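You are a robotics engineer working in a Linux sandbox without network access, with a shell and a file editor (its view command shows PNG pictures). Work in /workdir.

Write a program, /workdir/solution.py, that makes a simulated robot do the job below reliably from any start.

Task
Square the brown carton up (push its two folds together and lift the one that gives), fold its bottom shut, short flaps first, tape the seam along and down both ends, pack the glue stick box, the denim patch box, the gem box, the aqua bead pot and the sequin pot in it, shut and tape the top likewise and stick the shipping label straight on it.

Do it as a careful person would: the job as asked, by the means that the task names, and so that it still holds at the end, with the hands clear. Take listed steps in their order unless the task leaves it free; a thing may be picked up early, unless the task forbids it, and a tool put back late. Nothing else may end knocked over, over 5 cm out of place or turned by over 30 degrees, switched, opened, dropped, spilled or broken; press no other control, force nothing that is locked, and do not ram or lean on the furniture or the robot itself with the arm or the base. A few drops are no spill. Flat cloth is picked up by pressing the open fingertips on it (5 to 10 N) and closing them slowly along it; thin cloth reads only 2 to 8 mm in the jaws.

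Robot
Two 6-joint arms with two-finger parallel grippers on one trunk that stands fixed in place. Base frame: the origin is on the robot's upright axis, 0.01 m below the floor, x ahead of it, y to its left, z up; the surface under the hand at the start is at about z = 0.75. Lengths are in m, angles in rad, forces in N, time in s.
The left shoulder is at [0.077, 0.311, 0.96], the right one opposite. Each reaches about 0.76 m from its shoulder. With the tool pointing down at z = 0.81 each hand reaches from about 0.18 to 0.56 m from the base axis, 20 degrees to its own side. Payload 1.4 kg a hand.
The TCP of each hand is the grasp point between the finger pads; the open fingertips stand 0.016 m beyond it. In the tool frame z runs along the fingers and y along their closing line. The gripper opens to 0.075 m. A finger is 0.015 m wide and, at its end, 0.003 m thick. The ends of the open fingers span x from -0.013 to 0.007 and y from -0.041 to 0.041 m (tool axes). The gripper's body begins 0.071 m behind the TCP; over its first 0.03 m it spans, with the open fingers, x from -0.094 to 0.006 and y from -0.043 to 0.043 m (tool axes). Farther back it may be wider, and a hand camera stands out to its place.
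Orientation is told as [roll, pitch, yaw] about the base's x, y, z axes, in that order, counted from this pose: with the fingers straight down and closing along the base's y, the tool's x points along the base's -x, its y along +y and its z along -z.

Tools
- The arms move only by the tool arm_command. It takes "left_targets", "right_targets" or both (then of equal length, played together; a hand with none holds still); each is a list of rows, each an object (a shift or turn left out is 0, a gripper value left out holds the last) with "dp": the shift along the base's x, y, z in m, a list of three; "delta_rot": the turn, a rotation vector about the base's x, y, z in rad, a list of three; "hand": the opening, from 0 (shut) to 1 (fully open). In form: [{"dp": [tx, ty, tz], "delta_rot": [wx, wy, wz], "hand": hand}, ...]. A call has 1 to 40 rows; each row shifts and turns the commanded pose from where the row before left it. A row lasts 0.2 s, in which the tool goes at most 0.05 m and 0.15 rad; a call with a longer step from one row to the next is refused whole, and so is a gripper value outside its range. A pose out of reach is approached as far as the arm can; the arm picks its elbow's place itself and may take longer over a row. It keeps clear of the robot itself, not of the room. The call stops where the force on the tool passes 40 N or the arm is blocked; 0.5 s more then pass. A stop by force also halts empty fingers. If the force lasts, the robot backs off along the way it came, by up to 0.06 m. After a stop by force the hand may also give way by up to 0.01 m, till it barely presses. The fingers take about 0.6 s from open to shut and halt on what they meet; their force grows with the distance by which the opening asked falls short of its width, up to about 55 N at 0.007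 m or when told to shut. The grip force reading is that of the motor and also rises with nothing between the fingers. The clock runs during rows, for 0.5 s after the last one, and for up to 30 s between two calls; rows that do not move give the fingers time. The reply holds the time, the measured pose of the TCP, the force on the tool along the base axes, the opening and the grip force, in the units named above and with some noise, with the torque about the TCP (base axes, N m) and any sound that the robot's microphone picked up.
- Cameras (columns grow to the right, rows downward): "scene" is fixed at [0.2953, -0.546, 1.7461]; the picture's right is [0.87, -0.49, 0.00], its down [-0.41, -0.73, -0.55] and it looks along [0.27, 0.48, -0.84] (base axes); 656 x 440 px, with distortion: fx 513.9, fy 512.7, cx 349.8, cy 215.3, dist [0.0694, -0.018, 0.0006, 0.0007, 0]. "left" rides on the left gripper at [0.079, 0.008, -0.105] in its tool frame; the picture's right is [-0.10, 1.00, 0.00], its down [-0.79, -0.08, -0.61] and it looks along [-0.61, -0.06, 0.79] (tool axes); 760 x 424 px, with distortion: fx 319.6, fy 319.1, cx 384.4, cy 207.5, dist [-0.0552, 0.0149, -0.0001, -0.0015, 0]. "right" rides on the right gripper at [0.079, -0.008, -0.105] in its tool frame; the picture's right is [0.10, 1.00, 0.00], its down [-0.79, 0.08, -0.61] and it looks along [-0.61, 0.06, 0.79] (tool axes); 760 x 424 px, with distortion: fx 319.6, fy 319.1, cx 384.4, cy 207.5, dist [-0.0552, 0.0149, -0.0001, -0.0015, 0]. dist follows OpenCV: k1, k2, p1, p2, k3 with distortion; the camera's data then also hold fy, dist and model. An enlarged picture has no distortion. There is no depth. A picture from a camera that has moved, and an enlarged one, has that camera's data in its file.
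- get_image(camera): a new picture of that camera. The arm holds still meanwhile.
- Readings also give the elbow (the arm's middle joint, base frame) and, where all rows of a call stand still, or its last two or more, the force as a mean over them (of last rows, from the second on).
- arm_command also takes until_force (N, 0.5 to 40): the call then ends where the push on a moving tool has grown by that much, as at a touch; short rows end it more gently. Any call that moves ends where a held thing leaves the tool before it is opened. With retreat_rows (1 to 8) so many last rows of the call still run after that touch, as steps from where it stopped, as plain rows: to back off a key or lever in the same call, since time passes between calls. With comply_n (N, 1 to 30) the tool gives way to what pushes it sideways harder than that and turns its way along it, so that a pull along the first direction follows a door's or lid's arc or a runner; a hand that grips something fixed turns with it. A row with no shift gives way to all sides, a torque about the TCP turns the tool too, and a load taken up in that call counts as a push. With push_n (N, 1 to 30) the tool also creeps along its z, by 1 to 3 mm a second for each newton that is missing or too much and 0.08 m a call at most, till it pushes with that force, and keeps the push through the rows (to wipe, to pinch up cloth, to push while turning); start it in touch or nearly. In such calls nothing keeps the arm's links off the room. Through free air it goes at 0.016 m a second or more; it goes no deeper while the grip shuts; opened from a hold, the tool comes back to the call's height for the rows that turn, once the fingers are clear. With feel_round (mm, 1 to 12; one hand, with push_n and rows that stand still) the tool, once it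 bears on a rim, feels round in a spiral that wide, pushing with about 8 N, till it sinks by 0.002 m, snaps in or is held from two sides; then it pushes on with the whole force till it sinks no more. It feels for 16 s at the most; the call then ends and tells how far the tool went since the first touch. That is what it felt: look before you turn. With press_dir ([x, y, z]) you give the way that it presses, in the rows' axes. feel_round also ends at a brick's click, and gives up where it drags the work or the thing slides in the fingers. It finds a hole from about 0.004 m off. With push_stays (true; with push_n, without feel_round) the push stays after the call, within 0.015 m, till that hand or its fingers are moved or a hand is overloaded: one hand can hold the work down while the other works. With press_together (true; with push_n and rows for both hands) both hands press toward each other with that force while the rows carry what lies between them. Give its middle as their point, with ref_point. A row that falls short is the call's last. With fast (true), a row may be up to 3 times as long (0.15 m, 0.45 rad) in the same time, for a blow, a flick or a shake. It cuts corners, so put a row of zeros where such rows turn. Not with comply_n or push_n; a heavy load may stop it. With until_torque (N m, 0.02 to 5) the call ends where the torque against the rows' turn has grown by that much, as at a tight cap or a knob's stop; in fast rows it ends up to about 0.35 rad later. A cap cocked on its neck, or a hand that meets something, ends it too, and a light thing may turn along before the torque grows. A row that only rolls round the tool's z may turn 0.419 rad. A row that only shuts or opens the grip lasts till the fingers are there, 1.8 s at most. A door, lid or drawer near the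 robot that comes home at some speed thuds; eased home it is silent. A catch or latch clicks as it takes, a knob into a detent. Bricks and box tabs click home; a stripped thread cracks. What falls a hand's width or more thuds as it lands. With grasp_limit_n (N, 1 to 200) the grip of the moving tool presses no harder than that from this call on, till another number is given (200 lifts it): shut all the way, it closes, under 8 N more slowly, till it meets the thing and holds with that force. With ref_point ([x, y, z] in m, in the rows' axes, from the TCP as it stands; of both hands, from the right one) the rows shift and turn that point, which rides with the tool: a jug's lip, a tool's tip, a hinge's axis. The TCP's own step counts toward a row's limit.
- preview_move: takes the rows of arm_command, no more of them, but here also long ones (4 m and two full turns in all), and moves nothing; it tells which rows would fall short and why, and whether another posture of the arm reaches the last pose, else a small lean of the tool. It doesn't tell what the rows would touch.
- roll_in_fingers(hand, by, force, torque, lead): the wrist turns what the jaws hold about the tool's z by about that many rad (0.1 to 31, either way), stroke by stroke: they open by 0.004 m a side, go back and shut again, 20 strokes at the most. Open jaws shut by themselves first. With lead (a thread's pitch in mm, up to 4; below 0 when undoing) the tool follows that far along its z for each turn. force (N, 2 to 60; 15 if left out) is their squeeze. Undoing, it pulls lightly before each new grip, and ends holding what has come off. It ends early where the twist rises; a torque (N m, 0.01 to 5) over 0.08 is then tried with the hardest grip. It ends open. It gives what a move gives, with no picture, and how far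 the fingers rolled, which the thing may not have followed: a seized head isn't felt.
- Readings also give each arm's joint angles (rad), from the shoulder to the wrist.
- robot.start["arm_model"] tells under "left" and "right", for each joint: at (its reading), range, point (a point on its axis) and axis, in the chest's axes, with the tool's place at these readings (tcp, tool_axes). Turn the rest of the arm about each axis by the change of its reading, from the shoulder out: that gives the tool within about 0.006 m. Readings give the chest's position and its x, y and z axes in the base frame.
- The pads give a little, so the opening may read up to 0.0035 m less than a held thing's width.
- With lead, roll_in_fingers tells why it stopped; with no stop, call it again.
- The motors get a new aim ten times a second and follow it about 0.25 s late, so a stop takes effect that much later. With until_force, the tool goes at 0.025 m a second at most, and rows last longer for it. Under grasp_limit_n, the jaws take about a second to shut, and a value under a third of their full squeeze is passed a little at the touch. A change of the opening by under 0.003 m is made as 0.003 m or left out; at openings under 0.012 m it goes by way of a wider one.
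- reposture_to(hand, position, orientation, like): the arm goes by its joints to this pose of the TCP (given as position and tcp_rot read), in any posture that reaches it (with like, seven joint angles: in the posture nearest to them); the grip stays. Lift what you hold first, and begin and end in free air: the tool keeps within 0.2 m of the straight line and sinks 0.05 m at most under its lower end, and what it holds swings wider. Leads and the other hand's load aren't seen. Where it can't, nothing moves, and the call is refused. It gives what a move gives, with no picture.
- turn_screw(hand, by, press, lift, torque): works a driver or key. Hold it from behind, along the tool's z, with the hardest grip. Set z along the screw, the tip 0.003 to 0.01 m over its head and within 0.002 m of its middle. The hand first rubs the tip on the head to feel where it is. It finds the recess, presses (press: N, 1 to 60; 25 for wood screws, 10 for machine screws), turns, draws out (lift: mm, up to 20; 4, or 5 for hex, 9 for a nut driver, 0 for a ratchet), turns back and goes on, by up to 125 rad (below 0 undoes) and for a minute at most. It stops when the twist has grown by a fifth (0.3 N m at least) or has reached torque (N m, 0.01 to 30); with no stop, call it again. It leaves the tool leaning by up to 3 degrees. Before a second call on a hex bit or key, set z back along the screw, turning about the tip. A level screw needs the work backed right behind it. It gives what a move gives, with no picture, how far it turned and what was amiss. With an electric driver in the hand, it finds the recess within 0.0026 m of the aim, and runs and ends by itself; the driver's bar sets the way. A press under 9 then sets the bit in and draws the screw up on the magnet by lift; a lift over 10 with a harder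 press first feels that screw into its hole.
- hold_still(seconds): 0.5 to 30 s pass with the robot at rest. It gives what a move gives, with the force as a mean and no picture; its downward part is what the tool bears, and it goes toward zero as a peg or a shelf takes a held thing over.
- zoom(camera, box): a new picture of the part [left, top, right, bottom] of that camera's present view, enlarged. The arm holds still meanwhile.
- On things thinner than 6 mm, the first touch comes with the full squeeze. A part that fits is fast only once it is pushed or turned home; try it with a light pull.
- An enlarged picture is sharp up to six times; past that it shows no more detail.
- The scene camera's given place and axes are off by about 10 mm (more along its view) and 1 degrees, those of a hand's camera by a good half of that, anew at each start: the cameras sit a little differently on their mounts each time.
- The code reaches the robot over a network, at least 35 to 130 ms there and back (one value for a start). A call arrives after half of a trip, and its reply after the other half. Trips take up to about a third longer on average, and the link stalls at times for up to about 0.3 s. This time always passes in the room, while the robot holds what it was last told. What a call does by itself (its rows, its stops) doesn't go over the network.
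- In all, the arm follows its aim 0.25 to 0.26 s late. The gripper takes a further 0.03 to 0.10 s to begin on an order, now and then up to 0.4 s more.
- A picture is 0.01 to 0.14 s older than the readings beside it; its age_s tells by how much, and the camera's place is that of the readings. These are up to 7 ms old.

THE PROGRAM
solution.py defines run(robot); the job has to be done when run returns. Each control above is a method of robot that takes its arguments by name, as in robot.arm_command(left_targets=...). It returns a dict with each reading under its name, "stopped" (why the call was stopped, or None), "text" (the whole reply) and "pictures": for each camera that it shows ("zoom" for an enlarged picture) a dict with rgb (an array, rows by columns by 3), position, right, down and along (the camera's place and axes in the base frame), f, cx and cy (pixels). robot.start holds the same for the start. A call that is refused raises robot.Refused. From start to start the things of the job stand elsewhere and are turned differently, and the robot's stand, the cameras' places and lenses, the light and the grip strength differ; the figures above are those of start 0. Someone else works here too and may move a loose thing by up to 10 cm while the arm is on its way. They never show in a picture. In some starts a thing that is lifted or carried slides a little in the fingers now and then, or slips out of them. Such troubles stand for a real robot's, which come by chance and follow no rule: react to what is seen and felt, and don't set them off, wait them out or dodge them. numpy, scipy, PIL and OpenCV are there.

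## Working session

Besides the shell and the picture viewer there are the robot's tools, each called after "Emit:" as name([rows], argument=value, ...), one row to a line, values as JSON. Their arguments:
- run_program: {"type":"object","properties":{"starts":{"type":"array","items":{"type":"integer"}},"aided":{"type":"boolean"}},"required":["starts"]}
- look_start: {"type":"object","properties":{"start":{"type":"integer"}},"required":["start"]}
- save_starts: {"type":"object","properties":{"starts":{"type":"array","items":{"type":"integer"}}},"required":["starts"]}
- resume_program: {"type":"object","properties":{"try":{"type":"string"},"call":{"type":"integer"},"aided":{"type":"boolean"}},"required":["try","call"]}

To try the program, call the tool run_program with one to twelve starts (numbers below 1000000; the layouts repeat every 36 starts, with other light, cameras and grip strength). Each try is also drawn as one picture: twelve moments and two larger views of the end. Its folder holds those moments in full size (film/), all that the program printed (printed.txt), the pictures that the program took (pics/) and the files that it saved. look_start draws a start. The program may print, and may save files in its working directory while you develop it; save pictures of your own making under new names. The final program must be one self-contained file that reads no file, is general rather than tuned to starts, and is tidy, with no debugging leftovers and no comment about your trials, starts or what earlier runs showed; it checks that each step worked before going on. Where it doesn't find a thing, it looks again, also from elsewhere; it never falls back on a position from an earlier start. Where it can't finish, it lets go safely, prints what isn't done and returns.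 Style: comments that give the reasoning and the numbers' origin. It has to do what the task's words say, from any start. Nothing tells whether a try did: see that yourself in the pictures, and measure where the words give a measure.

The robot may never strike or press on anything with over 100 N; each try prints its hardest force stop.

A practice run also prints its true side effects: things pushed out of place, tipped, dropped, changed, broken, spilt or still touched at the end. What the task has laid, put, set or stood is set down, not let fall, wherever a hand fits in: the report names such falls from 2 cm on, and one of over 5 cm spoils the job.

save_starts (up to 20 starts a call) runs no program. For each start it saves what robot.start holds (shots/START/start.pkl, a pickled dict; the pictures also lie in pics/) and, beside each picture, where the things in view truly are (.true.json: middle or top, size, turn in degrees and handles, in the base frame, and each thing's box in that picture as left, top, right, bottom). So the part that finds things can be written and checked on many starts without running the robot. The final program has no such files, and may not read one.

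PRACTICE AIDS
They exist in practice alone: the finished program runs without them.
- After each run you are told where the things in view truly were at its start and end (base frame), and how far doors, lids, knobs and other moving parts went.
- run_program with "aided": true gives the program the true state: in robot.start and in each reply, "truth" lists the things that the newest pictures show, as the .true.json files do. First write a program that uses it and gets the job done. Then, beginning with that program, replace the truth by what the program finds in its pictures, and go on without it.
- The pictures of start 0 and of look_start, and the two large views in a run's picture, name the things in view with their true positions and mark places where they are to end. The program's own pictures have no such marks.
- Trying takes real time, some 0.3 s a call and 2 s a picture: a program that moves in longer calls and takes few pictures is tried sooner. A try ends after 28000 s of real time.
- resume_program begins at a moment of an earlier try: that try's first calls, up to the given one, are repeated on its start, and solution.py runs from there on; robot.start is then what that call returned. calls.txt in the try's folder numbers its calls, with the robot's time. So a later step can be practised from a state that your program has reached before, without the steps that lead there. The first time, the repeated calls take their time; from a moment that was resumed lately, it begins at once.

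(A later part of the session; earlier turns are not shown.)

View /workdir/dev/m.png

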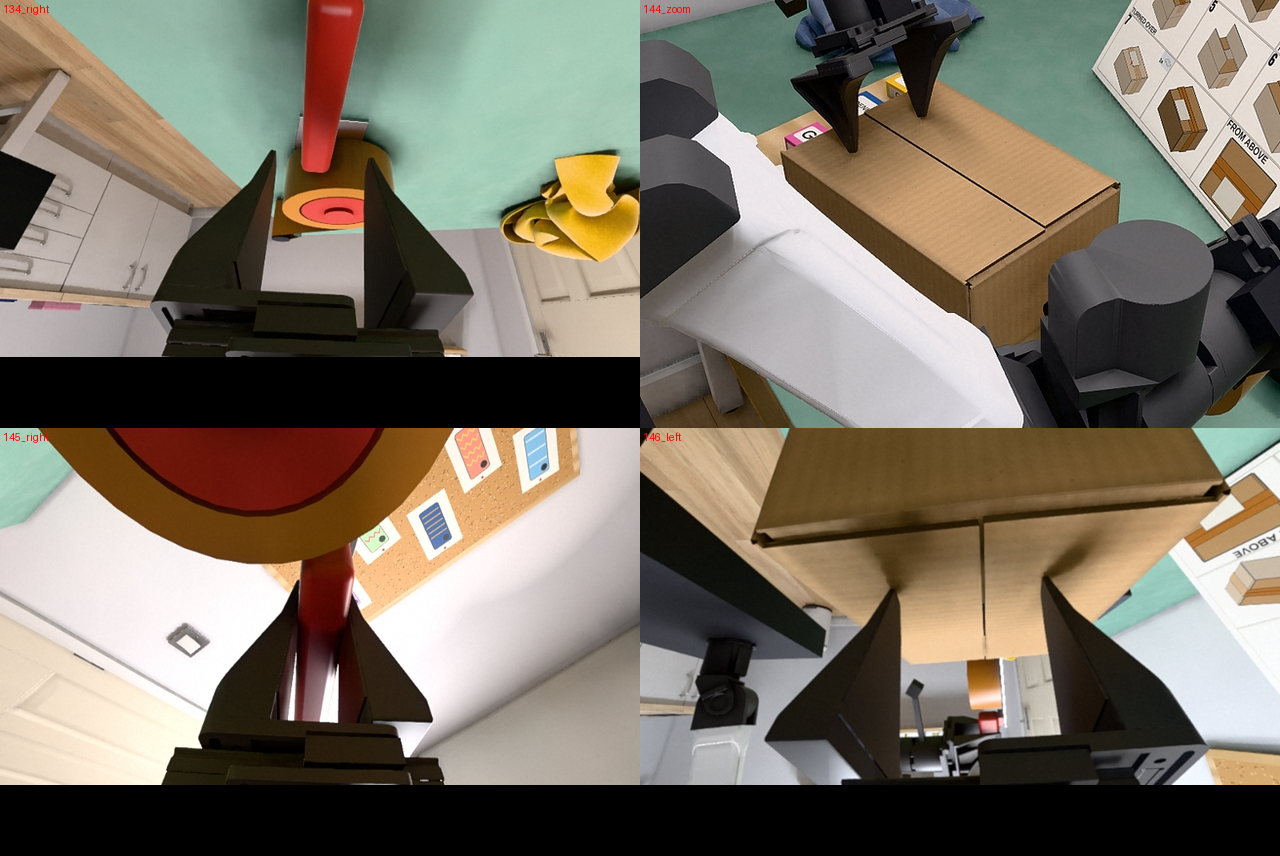

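```bash
cd /workdir && ls && ls dev && cat dev/B dev/L
```

```text
dev
pics
runs
shots
solution.py
start0
B
L
build.py
devlib.py
dry.py
e1.py
e1_hook.py
e2.py
e3.py
e4.py
e5.py
e6.py
e7.py
e8.py
e9.py
fiterr.py
fiterr2.py
g.py
k1_base.py
k2_arms.py
k3_plan.py
k4_things.py
k5_bench.py
k7_carton.py
k8_tape.py
m.png
mont.py
off.py
sfm.py
t1.py
tab.py
util.py
#!/bin/bash
# B exp start   |  B exp start runnumber call
cd /workdir; python3 dev/build.py $1 $2 $3 $4 && python3 dev/dry.py $2
#!/bin/bash
# show logs of newest run(s) + montage of the last (or S=start)
cd /workdir; n=$(ls runs | tail -1 | cut -c1-3); for d in $(ls -d runs/${n}_start${S:-*}); do echo $d; cut -c1-${W:-330} $d/log.txt | grep -E "${G:-.}" | tail -${N:-60} | sed -E "s/ arm_ t=[0-9.]+//; s/ +/ /g; s/\[ /[/g"; done; python3 dev/mont.py $(basename $d) "${1:-}" ${2:-3} ${3:-520}
```

```bash
cd /workdir && cat dev/k1_base.py dev/k2_arms.py
```

```text
import itertools

import cv2
import numpy as np
from scipy import ndimage, sparse
from scipy.optimize import least_squares
from scipy.sparse.csgraph import connected_components
from scipy.spatial import cKDTree
from scipy.spatial.transform import Rotation

# ----------------------------------------------------------------------------
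# Geometry helpers (they all take stacks of vectors and poses as well)
# ----------------------------------------------------------------------------
EX, EY, EZ = np.eye(3)
ZERO = np.zeros(3)
DEG = np.pi / 180
SIDES = LEFT, RIGHT = "left", "right"
OTHER = {LEFT: RIGHT, RIGHT: LEFT}
TOOL_DOWN = np.diag([-1.0, 1.0, -1.0])  # tool axes at roll = pitch = yaw = 0


class Failed(Exception):
    """A step did not work and could not be put right."""


def vec(*parts):
    return np.stack(np.broadcast_arrays(*parts), -1).astype(float)


def dot(a, b):
    return np.sum(np.multiply(a, b), -1)


def length(v):
    return np.sqrt(dot(v, v))


def unit(v):
    return np.asarray(v, float) / np.maximum(length(v), 1e-12)[..., None]


def apply(matrix, v):
    return np.einsum("...ij,...j->...i", matrix, np.asarray(v, float))


def transposed(matrix):
    return np.swapaxes(matrix, -1, -2)


def skew(v):
    return np.cross(np.eye(3), np.asarray(v, float)[..., None, :])


def rot(axis, angle=1.0):
    w = np.asarray(axis, float) * np.asarray(angle, float)[..., None]
    a, K = length(w)[..., None, None], skew(w)
    return np.eye(3) + np.sinc(a / np.pi) * K + 0.5 * np.sinc(a / (2 * np.pi)) ** 2 * (K @ K)


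def rotvec(matrix):
    return Rotation.from_matrix(matrix.reshape(-1, 3, 3)).as_rotvec().reshape(matrix.shape[:-1])


def wrap(angle, period=2 * np.pi):
    return (angle + period / 2) % period - period / 2


def grid(*axes):
    return [a.ravel() for a in np.meshgrid(*axes, indexing="ij")]


class Pose:
    """A rigid frame, or a stack of them: origin p and axes R (columns)."""

    def __init__(self, p=ZERO, R=np.eye(3)):
        p, R = np.asarray(p, float), np.asarray(R, float)
        self.shape = np.broadcast_shapes(p.shape[:-1], R.shape[:-2])
        self.p, self.R = np.broadcast_to(p, self.shape + (3,)), np.broadcast_to(R, self.shape + (3, 3))

    def __matmul__(self, other):
        if isinstance(other, Pose):
            return Pose(self @ other.p, self.R @ other.R)
        return self.p + apply(self.R, other)

    def __getitem__(self, index):
        return Pose(self.p[index], self.R[index])

    def __len__(self):
        return self.shape[0]

    def inv(self):
        return Pose(-apply(transposed(self.R), self.p), transposed(self.R))

    def shifted(self, d):
        return Pose(self.p + d, self.R)

    def turned(self, w, about=None):
        about = self.p if about is None else np.asarray(about, float)
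        return Pose(about + apply(rot(w), self.p - about), rot(w) @ self.R)

    def turn_to(self, other):
        return rotvec(other.R @ transposed(self.R))

    def toward(self, other, share):
        share = np.asarray(share, float)[..., None]
        return Pose(self.p + share * (other.p - self.p), rot(share * self.turn_to(other)) @ self.R)

    def gap(self, other):
        return vec(length(other.p - self.p), length(self.turn_to(other)))

    @property
    def yaw(self):
        return np.arctan2(self.R[..., 1, 0], self.R[..., 0, 0])


def stacked(poses):
    return Pose([pose.p for pose in poses], [pose.R for pose in poses])


def planar(x, y, z, yaw):
    return Pose(vec(x, y, z), rot(EZ, yaw))


def axes(z, x):
    """Right-handed axes from their z and roughly their x. For a tool: the fingers and the camera's side."""
    z = unit(z)
    x = unit(x - z * dot(x, z)[..., None])
    return vec(x, np.cross(z, x), z)


def down(yaw=0.0, lean=0.0, roll=0.0):
    """Fingers down, their tips swung by `lean` away from the camera and by `roll` to the left."""
    return rot(EZ, yaw) @ rot(EX, roll) @ rot(-EY, lean) @ TOOL_DOWN


# ----------------------------------------------------------------------------
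# Arm kinematics (lengths and ranges are those of robot.start["arm_model"])
# ----------------------------------------------------------------------------
ARM_ROOT = {LEFT: vec(0.06, 0.3, 0.96), RIGHT: vec(0.06, -0.3, 0.96)}
MIRROR = {LEFT: -1.0, RIGHT: 1.0}
SHOULDER_OUT, FOREARM_KINK = 0.02, 0.2402
LINKS = UPPER_ARM, FOREARM, WRIST_LINK = vec(0.264, 0.2522, 0.074)
WRIST_TO_TCP = vec(0.044, 0.0, 0.1663)  # tool axes, from where the last two joint axes cross
JOINT_LOW = vec(-2.583, -1.536, 0.035, -1.536, 0.035, -2.059)
JOINT_HIGH = vec(3.019, 2.059, 3.054, 1.536, 3.107, 2.059)


def arm_posture(side, pose):
    """Joint angles for a TCP pose, and the margin to the nearest limit (rad)."""
    root, mirror = ARM_ROOT[side], MIRROR[side]
    wrist = pose @ -WRIST_TO_TCP - root
    out = unit(wrist * (1, 1, 0))
    fingers = pose.R[..., 2]
    pitch = np.arctan2(dot(fingers, out), fingers[..., 2]) % (2 * np.pi)
    sin, cos = np.sin(pitch)[..., None], np.cos(pitch)[..., None]
    normal = sin * EZ - cos * out
    swing = np.arcsin(np.clip(dot(fingers, np.cross(EZ, out)), -1, 1))
    roll = np.arctan2(-dot(pose.R[..., 1], normal), -dot(pose.R[..., 0], normal))
    span = wrist - WRIST_LINK * (sin * out + cos * EZ) - SHOULDER_OUT * out
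    cos_bend = (dot(span, span) - UPPER_ARM**2 - FOREARM**2) / (2 * UPPER_ARM * FOREARM)
    bend = np.arccos(np.clip(cos_bend, -1, 1))
    upper = (np.arctan2(dot(span, out), span[..., 2])
             - np.arctan2(FOREARM * np.sin(bend), UPPER_ARM + FOREARM * np.cos(bend)))
    q = vec(mirror * np.arctan2(out[..., 1], out[..., 0]), upper, bend + FOREARM_KINK,
            pitch - upper - bend - FOREARM_KINK, np.pi / 2 - mirror * swing, -mirror * roll)
    # A nearly straight elbow counts as a limit too: there the arm can neither yield nor go on.
    stretch = bend - 0.2 - 3 * np.maximum(cos_bend - 1, 0)
    return q, np.minimum(np.minimum(q - JOINT_LOW, JOINT_HIGH - q).min(-1), stretch)


def link_pitches(q):
    """How far upper arm, forearm and wrist link lean from the vertical."""
    return np.cumsum(q[..., 1:4], -1) - (0, FOREARM_KINK, 0)


def link_frames(side, q):
    """Frames at the starts of the three links (z along each), and the TCP's."""
    heading, pitches = rot(EZ, MIRROR[side] * q[..., 0]), link_pitches(q)
    frames, at = [], ARM_ROOT[side] + SHOULDER_OUT * heading[..., 0]
    for i, link in enumerate(LINKS):
        frames.append(Pose(at, heading @ rot(EY, pitches[..., i])))
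        at = frames[-1] @ (link * EZ)
    R = frames[-1].R @ rot(EX, MIRROR[side] * (q[..., 4] - np.pi / 2)) @ rot(EZ, MIRROR[side] * q[..., 5])
    return frames + [Pose(at + apply(R, WRIST_TO_TCP), R)]


def tool_pose(side, q):
    return link_frames(side, np.asarray(q))[-1]


def jacobian(side, q):
    """TCP shift (rows 0-2) and turn (rows 3-5) per radian of each joint."""
    here, nudged = tool_pose(side, q), tool_pose(side, q + 1e-5 * np.eye(6))
    return np.hstack([nudged.p - here.p, here.turn_to(nudged)]).T / 1e-5


def margin(side, pose):
    return arm_posture(side, pose)[1]


def weight_torque(side, q):
    """What the arm's own weight does to each joint: about 8 N of hand, and 4, 7 and 11 N more up the arm."""
    hand = tool_pose(side, q).R @ vec(-0.035, 0, -0.115)
    torque = jacobian(side, q).T @ np.r_[-8 * EZ, np.cross(hand, -8 * EZ)]
    torque[1:4] += np.cumsum((np.sin(link_pitches(q)) * (5.8, 2.75, 0.24))[::-1])[::-1]
    return torque


def read_pose(reply, side):
    turn = Rotation.from_euler("xyz", reply[side + "_tcp_rot"]).as_matrix()
    return Pose(reply[side + "_position"], turn @ TOOL_DOWN)


# ----------------------------------------------------------------------------
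# Moving the arms
# ----------------------------------------------------------------------------
ROW_TIME, MAX_ROWS, FULL_OPENING = 0.2, 40, 0.075
ROW_LIMIT = vec(0.049, 0.147)
JOINT_STIFFNESS = vec(80, 80, 80, 10, 10, 10)  # N m per rad between command and reading
# Friction leaves each joint this far (rad) behind its command, and farther per N m that it bears.
JOINT_LAG = vec(0.008, 0.007, 0.006, 0.015, 0.013, 0.015)
LAG_PER_TORQUE = vec(0.002, 0.0022, 0.0026, 0.008, 0.012, 0.012)
# The links give behind their motors, unseen by the readings but seen by the hand cameras.
JOINT_FLEX = vec(0.05, 0.045, 0.02, 0.6, 0.7, 0.85) * DEG  # per N m
JOINT_PLAY = vec(0.14, 0.1, 0.12, 0.03, 0.09, 0.04) * DEG


def give(motor_torque):
    return JOINT_FLEX * motor_torque + JOINT_PLAY * np.tanh(motor_torque / 0.05)


class Arms:
    """Absolute moves of the true hands on top of the robot's relative rows.

    `aim` is where a hand is wanted. What is `sent` differs from it, joint by joint, by the joint's
    zero offset, by the lag that friction causes in the direction that the joint is `going`, by the
    bend that makes the soft joint exert the wanted `push`, and by a `trim` from the readings.
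    """

    def __init__(self, robot):
        self.robot, self.reply = robot, robot.start
        self.offset = {side: np.zeros(6) for side in SIDES}
        self.width = {side: self.opening(side) for side in SIDES}
        self.point = {side: TIP for side in SIDES}  # where the push acts, in tool axes
        self.burden = {side: (0.0, ZERO) for side in SIDES}  # weight held, and where it acts
        self.aim, self.sent, self.going, self.trim, self.push, self.wanted = {}, {}, {}, {}, {}, {}
        for side in SIDES:
            self.resync(side)

    def resync(self, side):
        """After a stop the robot takes the read pose as its command."""
        self.sent[side] = read_pose(self.reply, side)
        self.aim[side] = self.pose(side)
        self.going[side], self.trim[side], self.push[side] = np.zeros((3, 6))
        self.wanted[side] = self.joints(side)

    def joints(self, side):
        read = arm_posture(side, read_pose(self.reply, side))[0]
        torque = JOINT_STIFFNESS * (arm_posture(side, self.sent[side])[0] - read) - weight_torque(side, read)
        return read + self.offset[side] - give(torque)

    def pose(self, side):
        return tool_pose(side, self.joints(side))

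    def force(self, side):
        return np.array(self.reply.get(side + "_mean force", self.reply[side + "_ft_force"]))

    def opening(self, side):
        return self.reply[side + "_gripper_width"]

    def _lead(self, side, goal, push):
        q, room = arm_posture(side, goal)
        if room < -0.05 and room < margin(side, self.aim[side]) - 0.01:
            raise Failed(f"the {side} hand can't reach {np.round(goal.p, 3)}")
        weight, centre = self.burden[side]
        twist = np.cross(goal.R @ self.point[side], push[:3]) + np.cross(goal.R @ centre, weight * EZ)
        extra = jacobian(side, q).T @ (push + np.r_[weight * EZ, twist])
        torque = extra - weight_torque(side, q)
        q = q + extra / JOINT_STIFFNESS
        change = q - self.wanted[side]
        self.going[side] = np.clip(self.going[side] + change / 0.008, -1, 1)
        self.trim[side] = self.trim[side] * np.exp(-np.abs(change) / 0.2)
        self.aim[side], self.push[side], self.wanted[side] = goal, push, q
        lag = (JOINT_LAG + LAG_PER_TORQUE * np.abs(torque)) * self.going[side] + self.trim[side]
        q = q - self.offset[side] + lag + give(torque + lag * JOINT_STIFFNESS)
        return tool_pose(side, np.clip(q, JOINT_LOW + (0.005, 0.005, 0.3, 0.005, 0.005, 0.005), JOINT_HIGH - 0.005))

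    def play(self, paths, widths=None, push=None, **options):
        """Run lists of poses, one per row. Returns why the robot stopped, or None.

        `push` gives, per hand, the force (and torque) that it is to exert by the last row.
        """
        widths, push = widths or {}, push or {}
        paths = {**{side: [self.aim[side]] for side in {**widths, **push}}, **paths}
        count = max(map(len, paths.values()))
        self.width.update(widths)
        pushes = {}
        for side in paths:
            end = np.asarray(push.get(side, self.push[side]), float)
            pushes[side] = np.linspace(self.push[side], np.pad(end, (0, 6 - len(end))), count + 1)[1:]
        steps, last = [], dict(self.sent)
        for i in range(count):
            goal = {side: self._lead(side, path[min(i, len(path) - 1)], pushes[side][i])
                    for side, path in paths.items()}
            n = int(max((last[side].gap(goal[side]) / ROW_LIMIT).max() for side in paths)) + 1
            steps += [{side: last[side].toward(goal[side], (k + 1) / n) for side in paths} for k in range(n)]
            last = goal
        for first in range(0, len(steps), MAX_ROWS):
            targets = {side + "_targets": [] for side in paths}
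            for step in steps[first:first + MAX_ROWS]:
                for side, goal in step.items():
                    here = self.sent[side]
                    row = {"dp": (goal.p - here.p).tolist(), "delta_rot": here.turn_to(goal).tolist()}
                    if side in widths:
                        row["hand"] = float(np.clip(widths[side] / FULL_OPENING, 0, 1))
                    targets[side + "_targets"].append(row)
                    self.sent[side] = goal
            self.reply = self.robot.arm_command(**targets, **options)
            stopped = self.reply["stopped"] or ("out of reach" in self.reply["text"] and "out of reach")
            if stopped:
                for side in paths:
                    self.resync(side)
                return stopped
        return None

    def move(self, goals, widths=None, speed=0.18, **options):
        """Straight moves through one or more waypoints per hand, played together, easing out."""
        goals = {side: [g] if isinstance(g, Pose) and not g.shape else list(g) for side, g in goals.items()}
        count = max(map(len, goals.values()))
        points = {side: stacked([self.aim[side]] + g + g[-1:] * (count - len(g))) for side, g in goals.items()}
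        step = (speed * ROW_TIME, min(0.13, 6 * speed * ROW_TIME))
        rows = np.max([(p[:-1].gap(p[1:]) / step).max(-1) for p in points.values()], 0)
        marks = np.r_[0, np.cumsum(rows + 1e-6)]
        tail = min(0.7, 0.5 * marks[-1])
        cruise = marks[-1] - tail
        times = np.r_[np.linspace(0, cruise, int(cruise) + 2)[1:], cruise + 0.7 * tail, marks[-1]]
        share, leg = np.modf(np.minimum(np.interp(times, marks, np.arange(count + 1)), count - 1e-9))
        leg = leg.astype(int)
        return self.play({side: p[leg].toward(p[leg + 1], share) for side, p in points.items()}, widths, **options)

    def stay(self, widths=None, push=None, rows=5, **options):
        """Change openings or pushes without going anywhere."""
        sides = {**(widths or {}), **(push or {})}
        return self.play({side: [self.aim[side]] * rows for side in sides}, widths, push, **options)

    def settle(self, *sides, tolerance=0.002, tries=4):
        """Trim the commands until the hands are at their aims. For hands in free air."""
        for _ in range(tries):
            off = [side for side in sides if length(self.pose(side).p - self.aim[side].p) > tolerance]
            if not off:
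                return
            for side in off:
                error = arm_posture(side, self.aim[side])[0] - self.joints(side)
                # A joint that is led the right way and still short needs more lead.
                self.trim[side] = self.trim[side] + error * np.where(self.going[side] * error > 0, 0.8, 0.3)
                self.going[side] = np.clip(self.going[side] + error / 0.008, -1, 1)
            self.play({side: [self.aim[side]] * 2 for side in off})
```

```bash
cd /workdir && cat dev/k3_plan.py dev/k4_things.py
```

```text
# ----------------------------------------------------------------------------
# Keeping clear: the arms as balls, everything else as boxes
# ----------------------------------------------------------------------------
TIP = vec(0.001, 0, 0.016)  # middle of the shut fingertips, tool axes
# x, y, z and radius in mm, measured in pictures of one hand taken by the other.
FINGER_BALLS = np.array([[1, 1, 12, 4], [0, 2, 0, 6], [-11, 1, -2, 5], [-1, 3, -16, 7], [-24, 2, -16, 6],
                         [-4, 7, -33, 11], [-22, 5, -32, 9], [-41, 4, -34, 9], [-62, 6, -46, 9],
                         [-8, 12, -56, 16], [-44, 12, -56, 16], [-80, 12, -57, 16]]) / 1000
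HAND_BALLS = np.array([[-18, 26, -76, 18], [-18, -26, -76, 18], [-70, 26, -76, 18], [-70, -26, -76, 18],
                       [-44, 0, -100, 32], [-44, 0, -132, 32], [-44, 0, -166, 36],
                       [83, 0, -123, 29], [45, 0, -120, 12], [12, 0, -115, 12]]) / 1000
LINK_BALLS = [np.array([[0, 0, 140, 50], [0, 0, 205, 50], [0, 0, 264, 62]]) / 1000,
              np.array([[-45, 0, 60, 42], [-32, 0, 115, 40], [-19, 0, 170, 40], [-9, 0, 212, 42]]) / 1000,
              np.array([[0, 0, 0, 48], [-35, 0, 38, 32], [-62, 0, 74, 44]]) / 1000]
AT_TIP = 6  # so many of the first balls make up the fingertips


class Boxes:
    """Oriented boxes: a stack of poses with their half sizes."""

    def __init__(self, pose=Pose(np.zeros((0, 3))), half=np.zeros((0, 3))):
        self.pose = Pose(np.reshape(pose.p, (-1, 3)), np.reshape(pose.R, (-1, 3, 3)))
        self.half = np.reshape(half, (-1, 3))

    @classmethod
    def spanning(cls, *ranges):
        """From (x0, x1, y0, y1, z0, z1) for each box."""
        ranges = np.reshape(ranges, (-1, 3, 2))
        return cls(Pose(ranges.mean(-1)), np.ptp(ranges, axis=-1) / 2)

    def __add__(self, other):
        pose = Pose(np.vstack([self.pose.p, other.pose.p]), np.vstack([self.pose.R, other.pose.R]))
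        return Boxes(pose, np.vstack([self.half, other.half]))

    def __getitem__(self, index):
        return Boxes(self.pose[index], self.half[index])

    def at(self, pose):
        return Boxes(pose @ self.pose, self.half)

    def distance(self, points):
        flat = np.reshape(points, (-1, 3)).T
        nearest = np.full(flat.shape[1], 1.0)
        for centre, turn, half in zip(self.pose.p, self.pose.R, self.half):
            out = np.abs(turn.T @ flat - (centre @ turn)[:, None]) - half[:, None]
            nearest = np.minimum(nearest, np.sqrt((np.maximum(out, 0) ** 2).sum(0)) + np.minimum(out.max(0), 0))
        return nearest.reshape(np.shape(points)[:-1])

    def corners(self):
        return self.pose[:, None] @ (self.half[:, None] * vec(*grid(*[(-1, 1)] * 3)))

    def balls(self, size=0.02):
        """Balls that fill the boxes, for things that a hand carries."""
        found = []
        for pose, half in zip(self.pose, self.half):
            radius = np.clip(half.min(), 0.005, size)
            inner = np.maximum(half - radius, 0)
            points = vec(*grid(*[np.linspace(-h, h, int(np.ceil(h / size - 0.2)) + 1) for h in inner]))
            found.append(np.c_[pose @ (points - points.mean(0)), np.full(len(points), radius)])
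        return np.vstack(found)


HOPELESS = 40.0  # score of a stroke that is out of reach or would collide
NO_BALLS = np.zeros((0, 4))
# The stand and the two arms' bases, as preview_move outlines them.
ROBOT_BODY = Boxes.spanning((-0.2, 0.16, -0.42, 0.42, 0.3, 0.85),
                            (0.01, 0.11, 0.25, 0.35, 0.85, 1.0), (0.01, 0.11, -0.35, -0.25, 0.85, 1.0))


def arm_balls(side, q, opening, load=NO_BALLS):
    """Centres (..., n, 3) and radii of the balls of an arm: fingertips first, then hand, links and load."""
    frames = link_frames(side, q[..., None, :])
    fingers = np.repeat(FINGER_BALLS + (0, opening / 2, 0, 0), 2, 0)
    fingers[1::2, 1] *= -1
    parts = list(zip([frames[3]] + frames[2::-1] + [frames[3]],
                     [np.vstack([fingers, HAND_BALLS])] + LINK_BALLS[::-1] + [load]))
    return (np.concatenate([frame @ balls[:, :3] for frame, balls in parts], -2),
            np.concatenate([balls[:, 3] for _, balls in parts]))


class Space:
    """What one arm has to keep clear of.

    `avoid` is never to be touched. `work` may be touched by the fingertips and the load, and come the
    closer to the hand the nearer it is to the tips. `arm` holds the balls of the other arm.
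    """

    def __init__(self, side, avoid, work=Boxes(), arm=NO_BALLS, opening=0.0, load=NO_BALLS):
        self.side, self.avoid, self.work, self.arm = side, avoid, work, arm
        self.opening, self.load = opening, load

    def spare(self, q):
        """By how much (m) each posture is clearer than it needs to be."""
        centres, radii = arm_balls(self.side, q, self.opening, self.load)
        spare = ((self.avoid + ROBOT_BODY).distance(centres) - radii).min(-1) - 0.012
        own = slice(AT_TIP, len(radii) - len(self.load))
        from_tip = length(centres[..., own, :] - centres[..., :2, :].mean(-2, keepdims=True)) - self.opening / 2
        need = np.clip(0.15 * (from_tip - 0.06), -0.005, 0.012)
        spare = np.minimum(spare, (self.work.distance(centres[..., own, :]) - radii[own] - need).min(-1))
        if len(self.arm):
            squared = dot(centres, centres)[..., None] + dot(self.arm[:, :3], self.arm[:, :3]) - 2 * centres @ self.arm[:, :3].T
            between = np.sqrt(np.abs(squared)) - radii[:, None] - self.arm[:, 3]
            spare = np.minimum(spare, between.min((-1, -2)) - 0.016)
        return spare

    def route(self, start, goal, upright=False):
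        """A clear way between two poses as a list of poses. `upright` keeps the load from tilting on the way."""
        rng = np.random.default_rng(0)
        ends = np.clip(arm_posture(self.side, stacked([start, goal]))[0], JOINT_LOW, JOINT_HIGH)
        at_ends = np.minimum(self.spare(ends) - 0.002, 0.006)
        shares = np.linspace(0, 1, 9)[1:, None]
        vias = np.array([ends[0] * (1 - s) + ends[1] * s for s in (1 / 3, 2 / 3)])
        raised = stacked([start, goal])[None].shifted(vec(0, 0, [0.03, 0.06, 0.1, 0.15, 0.2])[:, None])
        tries = np.concatenate([vias[None], arm_posture(self.side, raised)[0]])
        for attempt in range(16):
            tries = np.clip(tries, np.minimum(JOINT_LOW + (0.1, 0.1, 0.5, 0.1, 0.1, 0.1), ends.min(0)),
                            np.maximum(JOINT_HIGH - 0.1, ends.max(0)))
            knots = np.concatenate([np.broadcast_to(ends[:1], (len(tries), 1, 6)), tries,
                                    np.broadcast_to(ends[1:], (len(tries), 1, 6))], 1)
            q = (knots[:, :-1, None] * (1 - shares) + knots[:, 1:, None] * shares).reshape(len(tries), -1, 6)
            poses = tool_pose(self.side, q)
            need = np.minimum(np.minimum(at_ends[0] + 0.15 * length(poses.p - start.p),
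                                         at_ends[1] + 0.15 * length(poses.p - goal.p)), 0.012)
            short = np.maximum(need - self.spare(q), 0)
            # The rows give poses, not joints, so the way must not need a second posture for any of them.
            short += 0.05 * (np.abs(arm_posture(self.side, poses)[0] - q).max(-1) > 0.01)
            if upright:
                up = apply(poses.R, start.R[2])[..., 2]
                short += 0.1 * np.maximum(np.arccos(np.clip(up, -1, 1)) - 0.5, 0)
            score = 300 * (short.max(1) + short.mean(1)) + length(np.diff(knots, axis=1) * (2, 2, 1.5, 1, 1, 0.4)).sum(1)
            pick = score.argmin()
            if short[pick].max() < 0.002 and attempt != 1:
                break
            spread = rng.choice([0.05, 0.15, 0.4], (60, 1, 1))
            noise = rng.normal(size=(60, 2, 6)) * 0.7 + rng.normal(size=(60, 1, 6)) * 0.7
            tries = np.concatenate([tries[pick:pick + 1], tries[pick] + spread * noise])
        if short[pick].max() > 0.014:
            raise Failed(f"the {self.side} hand has no clear way to {np.round(goal.p, 3)}")
        return list(poses[pick][:-1]) + [goal]


def best_stroke(spaces, strokes, cost):
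    """Index and score of the best among strokes, a (candidates, steps) stack of TCP poses, with a space per step.

    To its `cost` is added: 0 if it is well within reach and clear, about 1 where it only just is, more beyond.
    """
    bound = np.broadcast_to(cost, len(strokes)).astype(float)
    room = np.full(len(strokes), np.inf)
    for step in range(len(spaces)):
        alive = np.flatnonzero((room > 0) & (bound < HOPELESS))
        room[alive] = np.minimum(room[alive], margin(spaces[0].side, strokes[alive, step]))
    bound += np.where(room > 0, (np.maximum(0.25 - room, 0) / 0.16) ** 3, HOPELESS)
    order, best = np.argsort(bound), (0, HOPELESS)
    steps = list(range(len(spaces)))
    for first in range(0, len(order), 150):
        batch = order[first:first + 150]
        if bound[batch[0]] >= best[1]:
            break
        score = bound[batch]
        for step in list(steps):
            space = spaces[step]
            spare = space.spare(arm_posture(space.side, strokes[batch, step])[0])
            score = np.maximum(score, bound[batch] + (np.maximum(0.008 - spare, 0) / 0.012) ** 3)
            keep = score < best[1]
            batch, score = batch[keep], score[keep]
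            if keep.mean() < 0.5:  # the step that rules out most is tried first from now on
                steps.insert(0, steps.pop(steps.index(step)))
            if not len(batch):
                break
        else:
            best = batch[score.argmin()], score.min()
    return best


def tilt(R):
    return np.arccos(np.clip(-R[..., 2, 2], -1, 1))


def overhang(R, toward, up=EZ):
    """By what angle the shut fingers lean out over their tip in a direction. One of their edges slopes by 42 degrees."""
    edges = apply(R[..., None, :, :], [[0, 0.13, -1], [0, -0.13, -1], [-0.9, 0.13, -1], [-0.9, -0.13, -1]])
    return np.arctan2(dot(edges, toward), dot(edges, up)).max(-1)


# The ways to hold the hand among which a step chooses.
ATTITUDES = down(*grid(np.arange(-165, 181, 15) * DEG, np.arange(-40, 101, 10) * DEG, np.arange(-70, 71, 10) * DEG))


# ----------------------------------------------------------------------------
# The things of the job (sizes in m, as measured in the pictures)
# ----------------------------------------------------------------------------
CARD = 0.0037  # thickness of the board
LONG, SHORT = 0.24, 0.17  # inner lengths of the walls
FLAP = 0.085
HINGE = vec(0.0505, 0.0468, 0.0505, 0.0468)  # from the walls' middle; the short flaps fold in under the long
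FRONT_WALL, RIGHT_WALL, BACK_WALL, LEFT_WALL = range(4)
BOTTOM, TOP = 0, 1


class Carton:
    """Four walls that shear as a parallelogram, with a flap at each end of each.

    The frame sits in the middle of the front wall's inner face, which is the wall that the flat carton
    lies on: x points to the top end, y to the left wall and z into the carton. `corner` is the angle
    between front and left wall. `flaps[end][wall]` is 0 in line with the wall and pi/2 when shut.
    """

    def __init__(self, pose, corner=2 * DEG, flaps=np.zeros((2, 4))):
        self.pose, self.corner, self.flaps = pose, corner, np.array(flaps, float)

    def changed(self, pose=None, corner=None, flaps=()):
        other = Carton(self.pose if pose is None else pose, self.corner if corner is None else corner, self.flaps)
        for which, angle in dict(flaps).items():
            other.flaps[which] = angle
        return other

    def squared(self):
        square = self.changed(corner=np.pi / 2)
        return square.changed(self.pose.shifted(self.middle.p - square.middle.p))

    def walls(self):
        """Frames like the carton's own, in the middle of each wall's inner face."""
        side = SHORT * vec(0, -np.cos(self.corner), np.sin(self.corner))
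        middles = [ZERO, (side - LONG * EY) / 2, side, (side + LONG * EY) / 2]
        return self.pose @ Pose(middles, rot(-EX, vec(0, self.corner, np.pi, np.pi + self.corner)))

    def flap_frames(self):
        """Frames [end][wall] in the middle of each crease: x along the flap, z out of its inner face."""
        end = vec(-1, 1)[:, None]
        turn = rot(EZ, vec(np.pi, 0)[:, None]) @ rot(-EY, self.flaps)
        return self.walls() @ Pose(vec(end * HINGE, 0, -CARD / 2), turn)

    def boxes(self):
        """The four walls, the four bottom flaps and the four top flaps."""
        widths = vec(LONG, SHORT, LONG, SHORT) / 2
        walls = Boxes(self.walls() @ Pose(-CARD / 2 * EZ), vec(HINGE, widths, CARD / 2))
        flaps = Boxes(self.flap_frames() @ Pose(FLAP / 2 * EX), np.tile(vec(FLAP / 2, widths - 0.003, CARD / 2), (2, 1)))
        return walls + flaps

    @property
    def middle(self):
        """The carton's axes, at its centre."""
        return Pose(self.walls().p.mean(0), self.pose.R)


# The tape gun's frame lies on the table under the roll's hub, x along the handle toward the roller.
GUN_SHAPE = Boxes.spanning((-0.189, -0.05, -0.04, -0.014, 0.008, 0.05), (-0.054, 0.054, -0.04, 0.04, 0, 0.058),
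                           (-0.04, 0.04, -0.054, 0.054, 0, 0.058), (0.04, 0.119, -0.07, -0.01, 0, 0.058))
FEEDER_SHAPE = Boxes.spanning((-0.06, 0.06, -0.059, 0.059, 0, 0.076), (-0.085, -0.06, -0.04, 0.04, 0.072, 0.076))
BOARD_SHAPE = Boxes.spanning((-0.15, 0.15, -0.095, 0.095, 0, 0.008))
GUN, FEEDER, BOARD = "tape gun", "label feeder", "board"
ITEM_SIZES = {"glue stick box": (0.11, 0.042, 0.024), "denim patch box": (0.1, 0.052, 0.022),
              "gem box": (0.07, 0.046, 0.026), "aqua bead pot": (0.048, 0.048, 0.038), "sequin pot": (0.048, 0.048, 0.038)}
SHAPES = {GUN: GUN_SHAPE, FEEDER: FEEDER_SHAPE, BOARD: BOARD_SHAPE,
          **{name: Boxes.spanning((-x / 2, x / 2, -y / 2, y / 2, 0, z)) for name, (x, y, z) in ITEM_SIZES.items()}}
```

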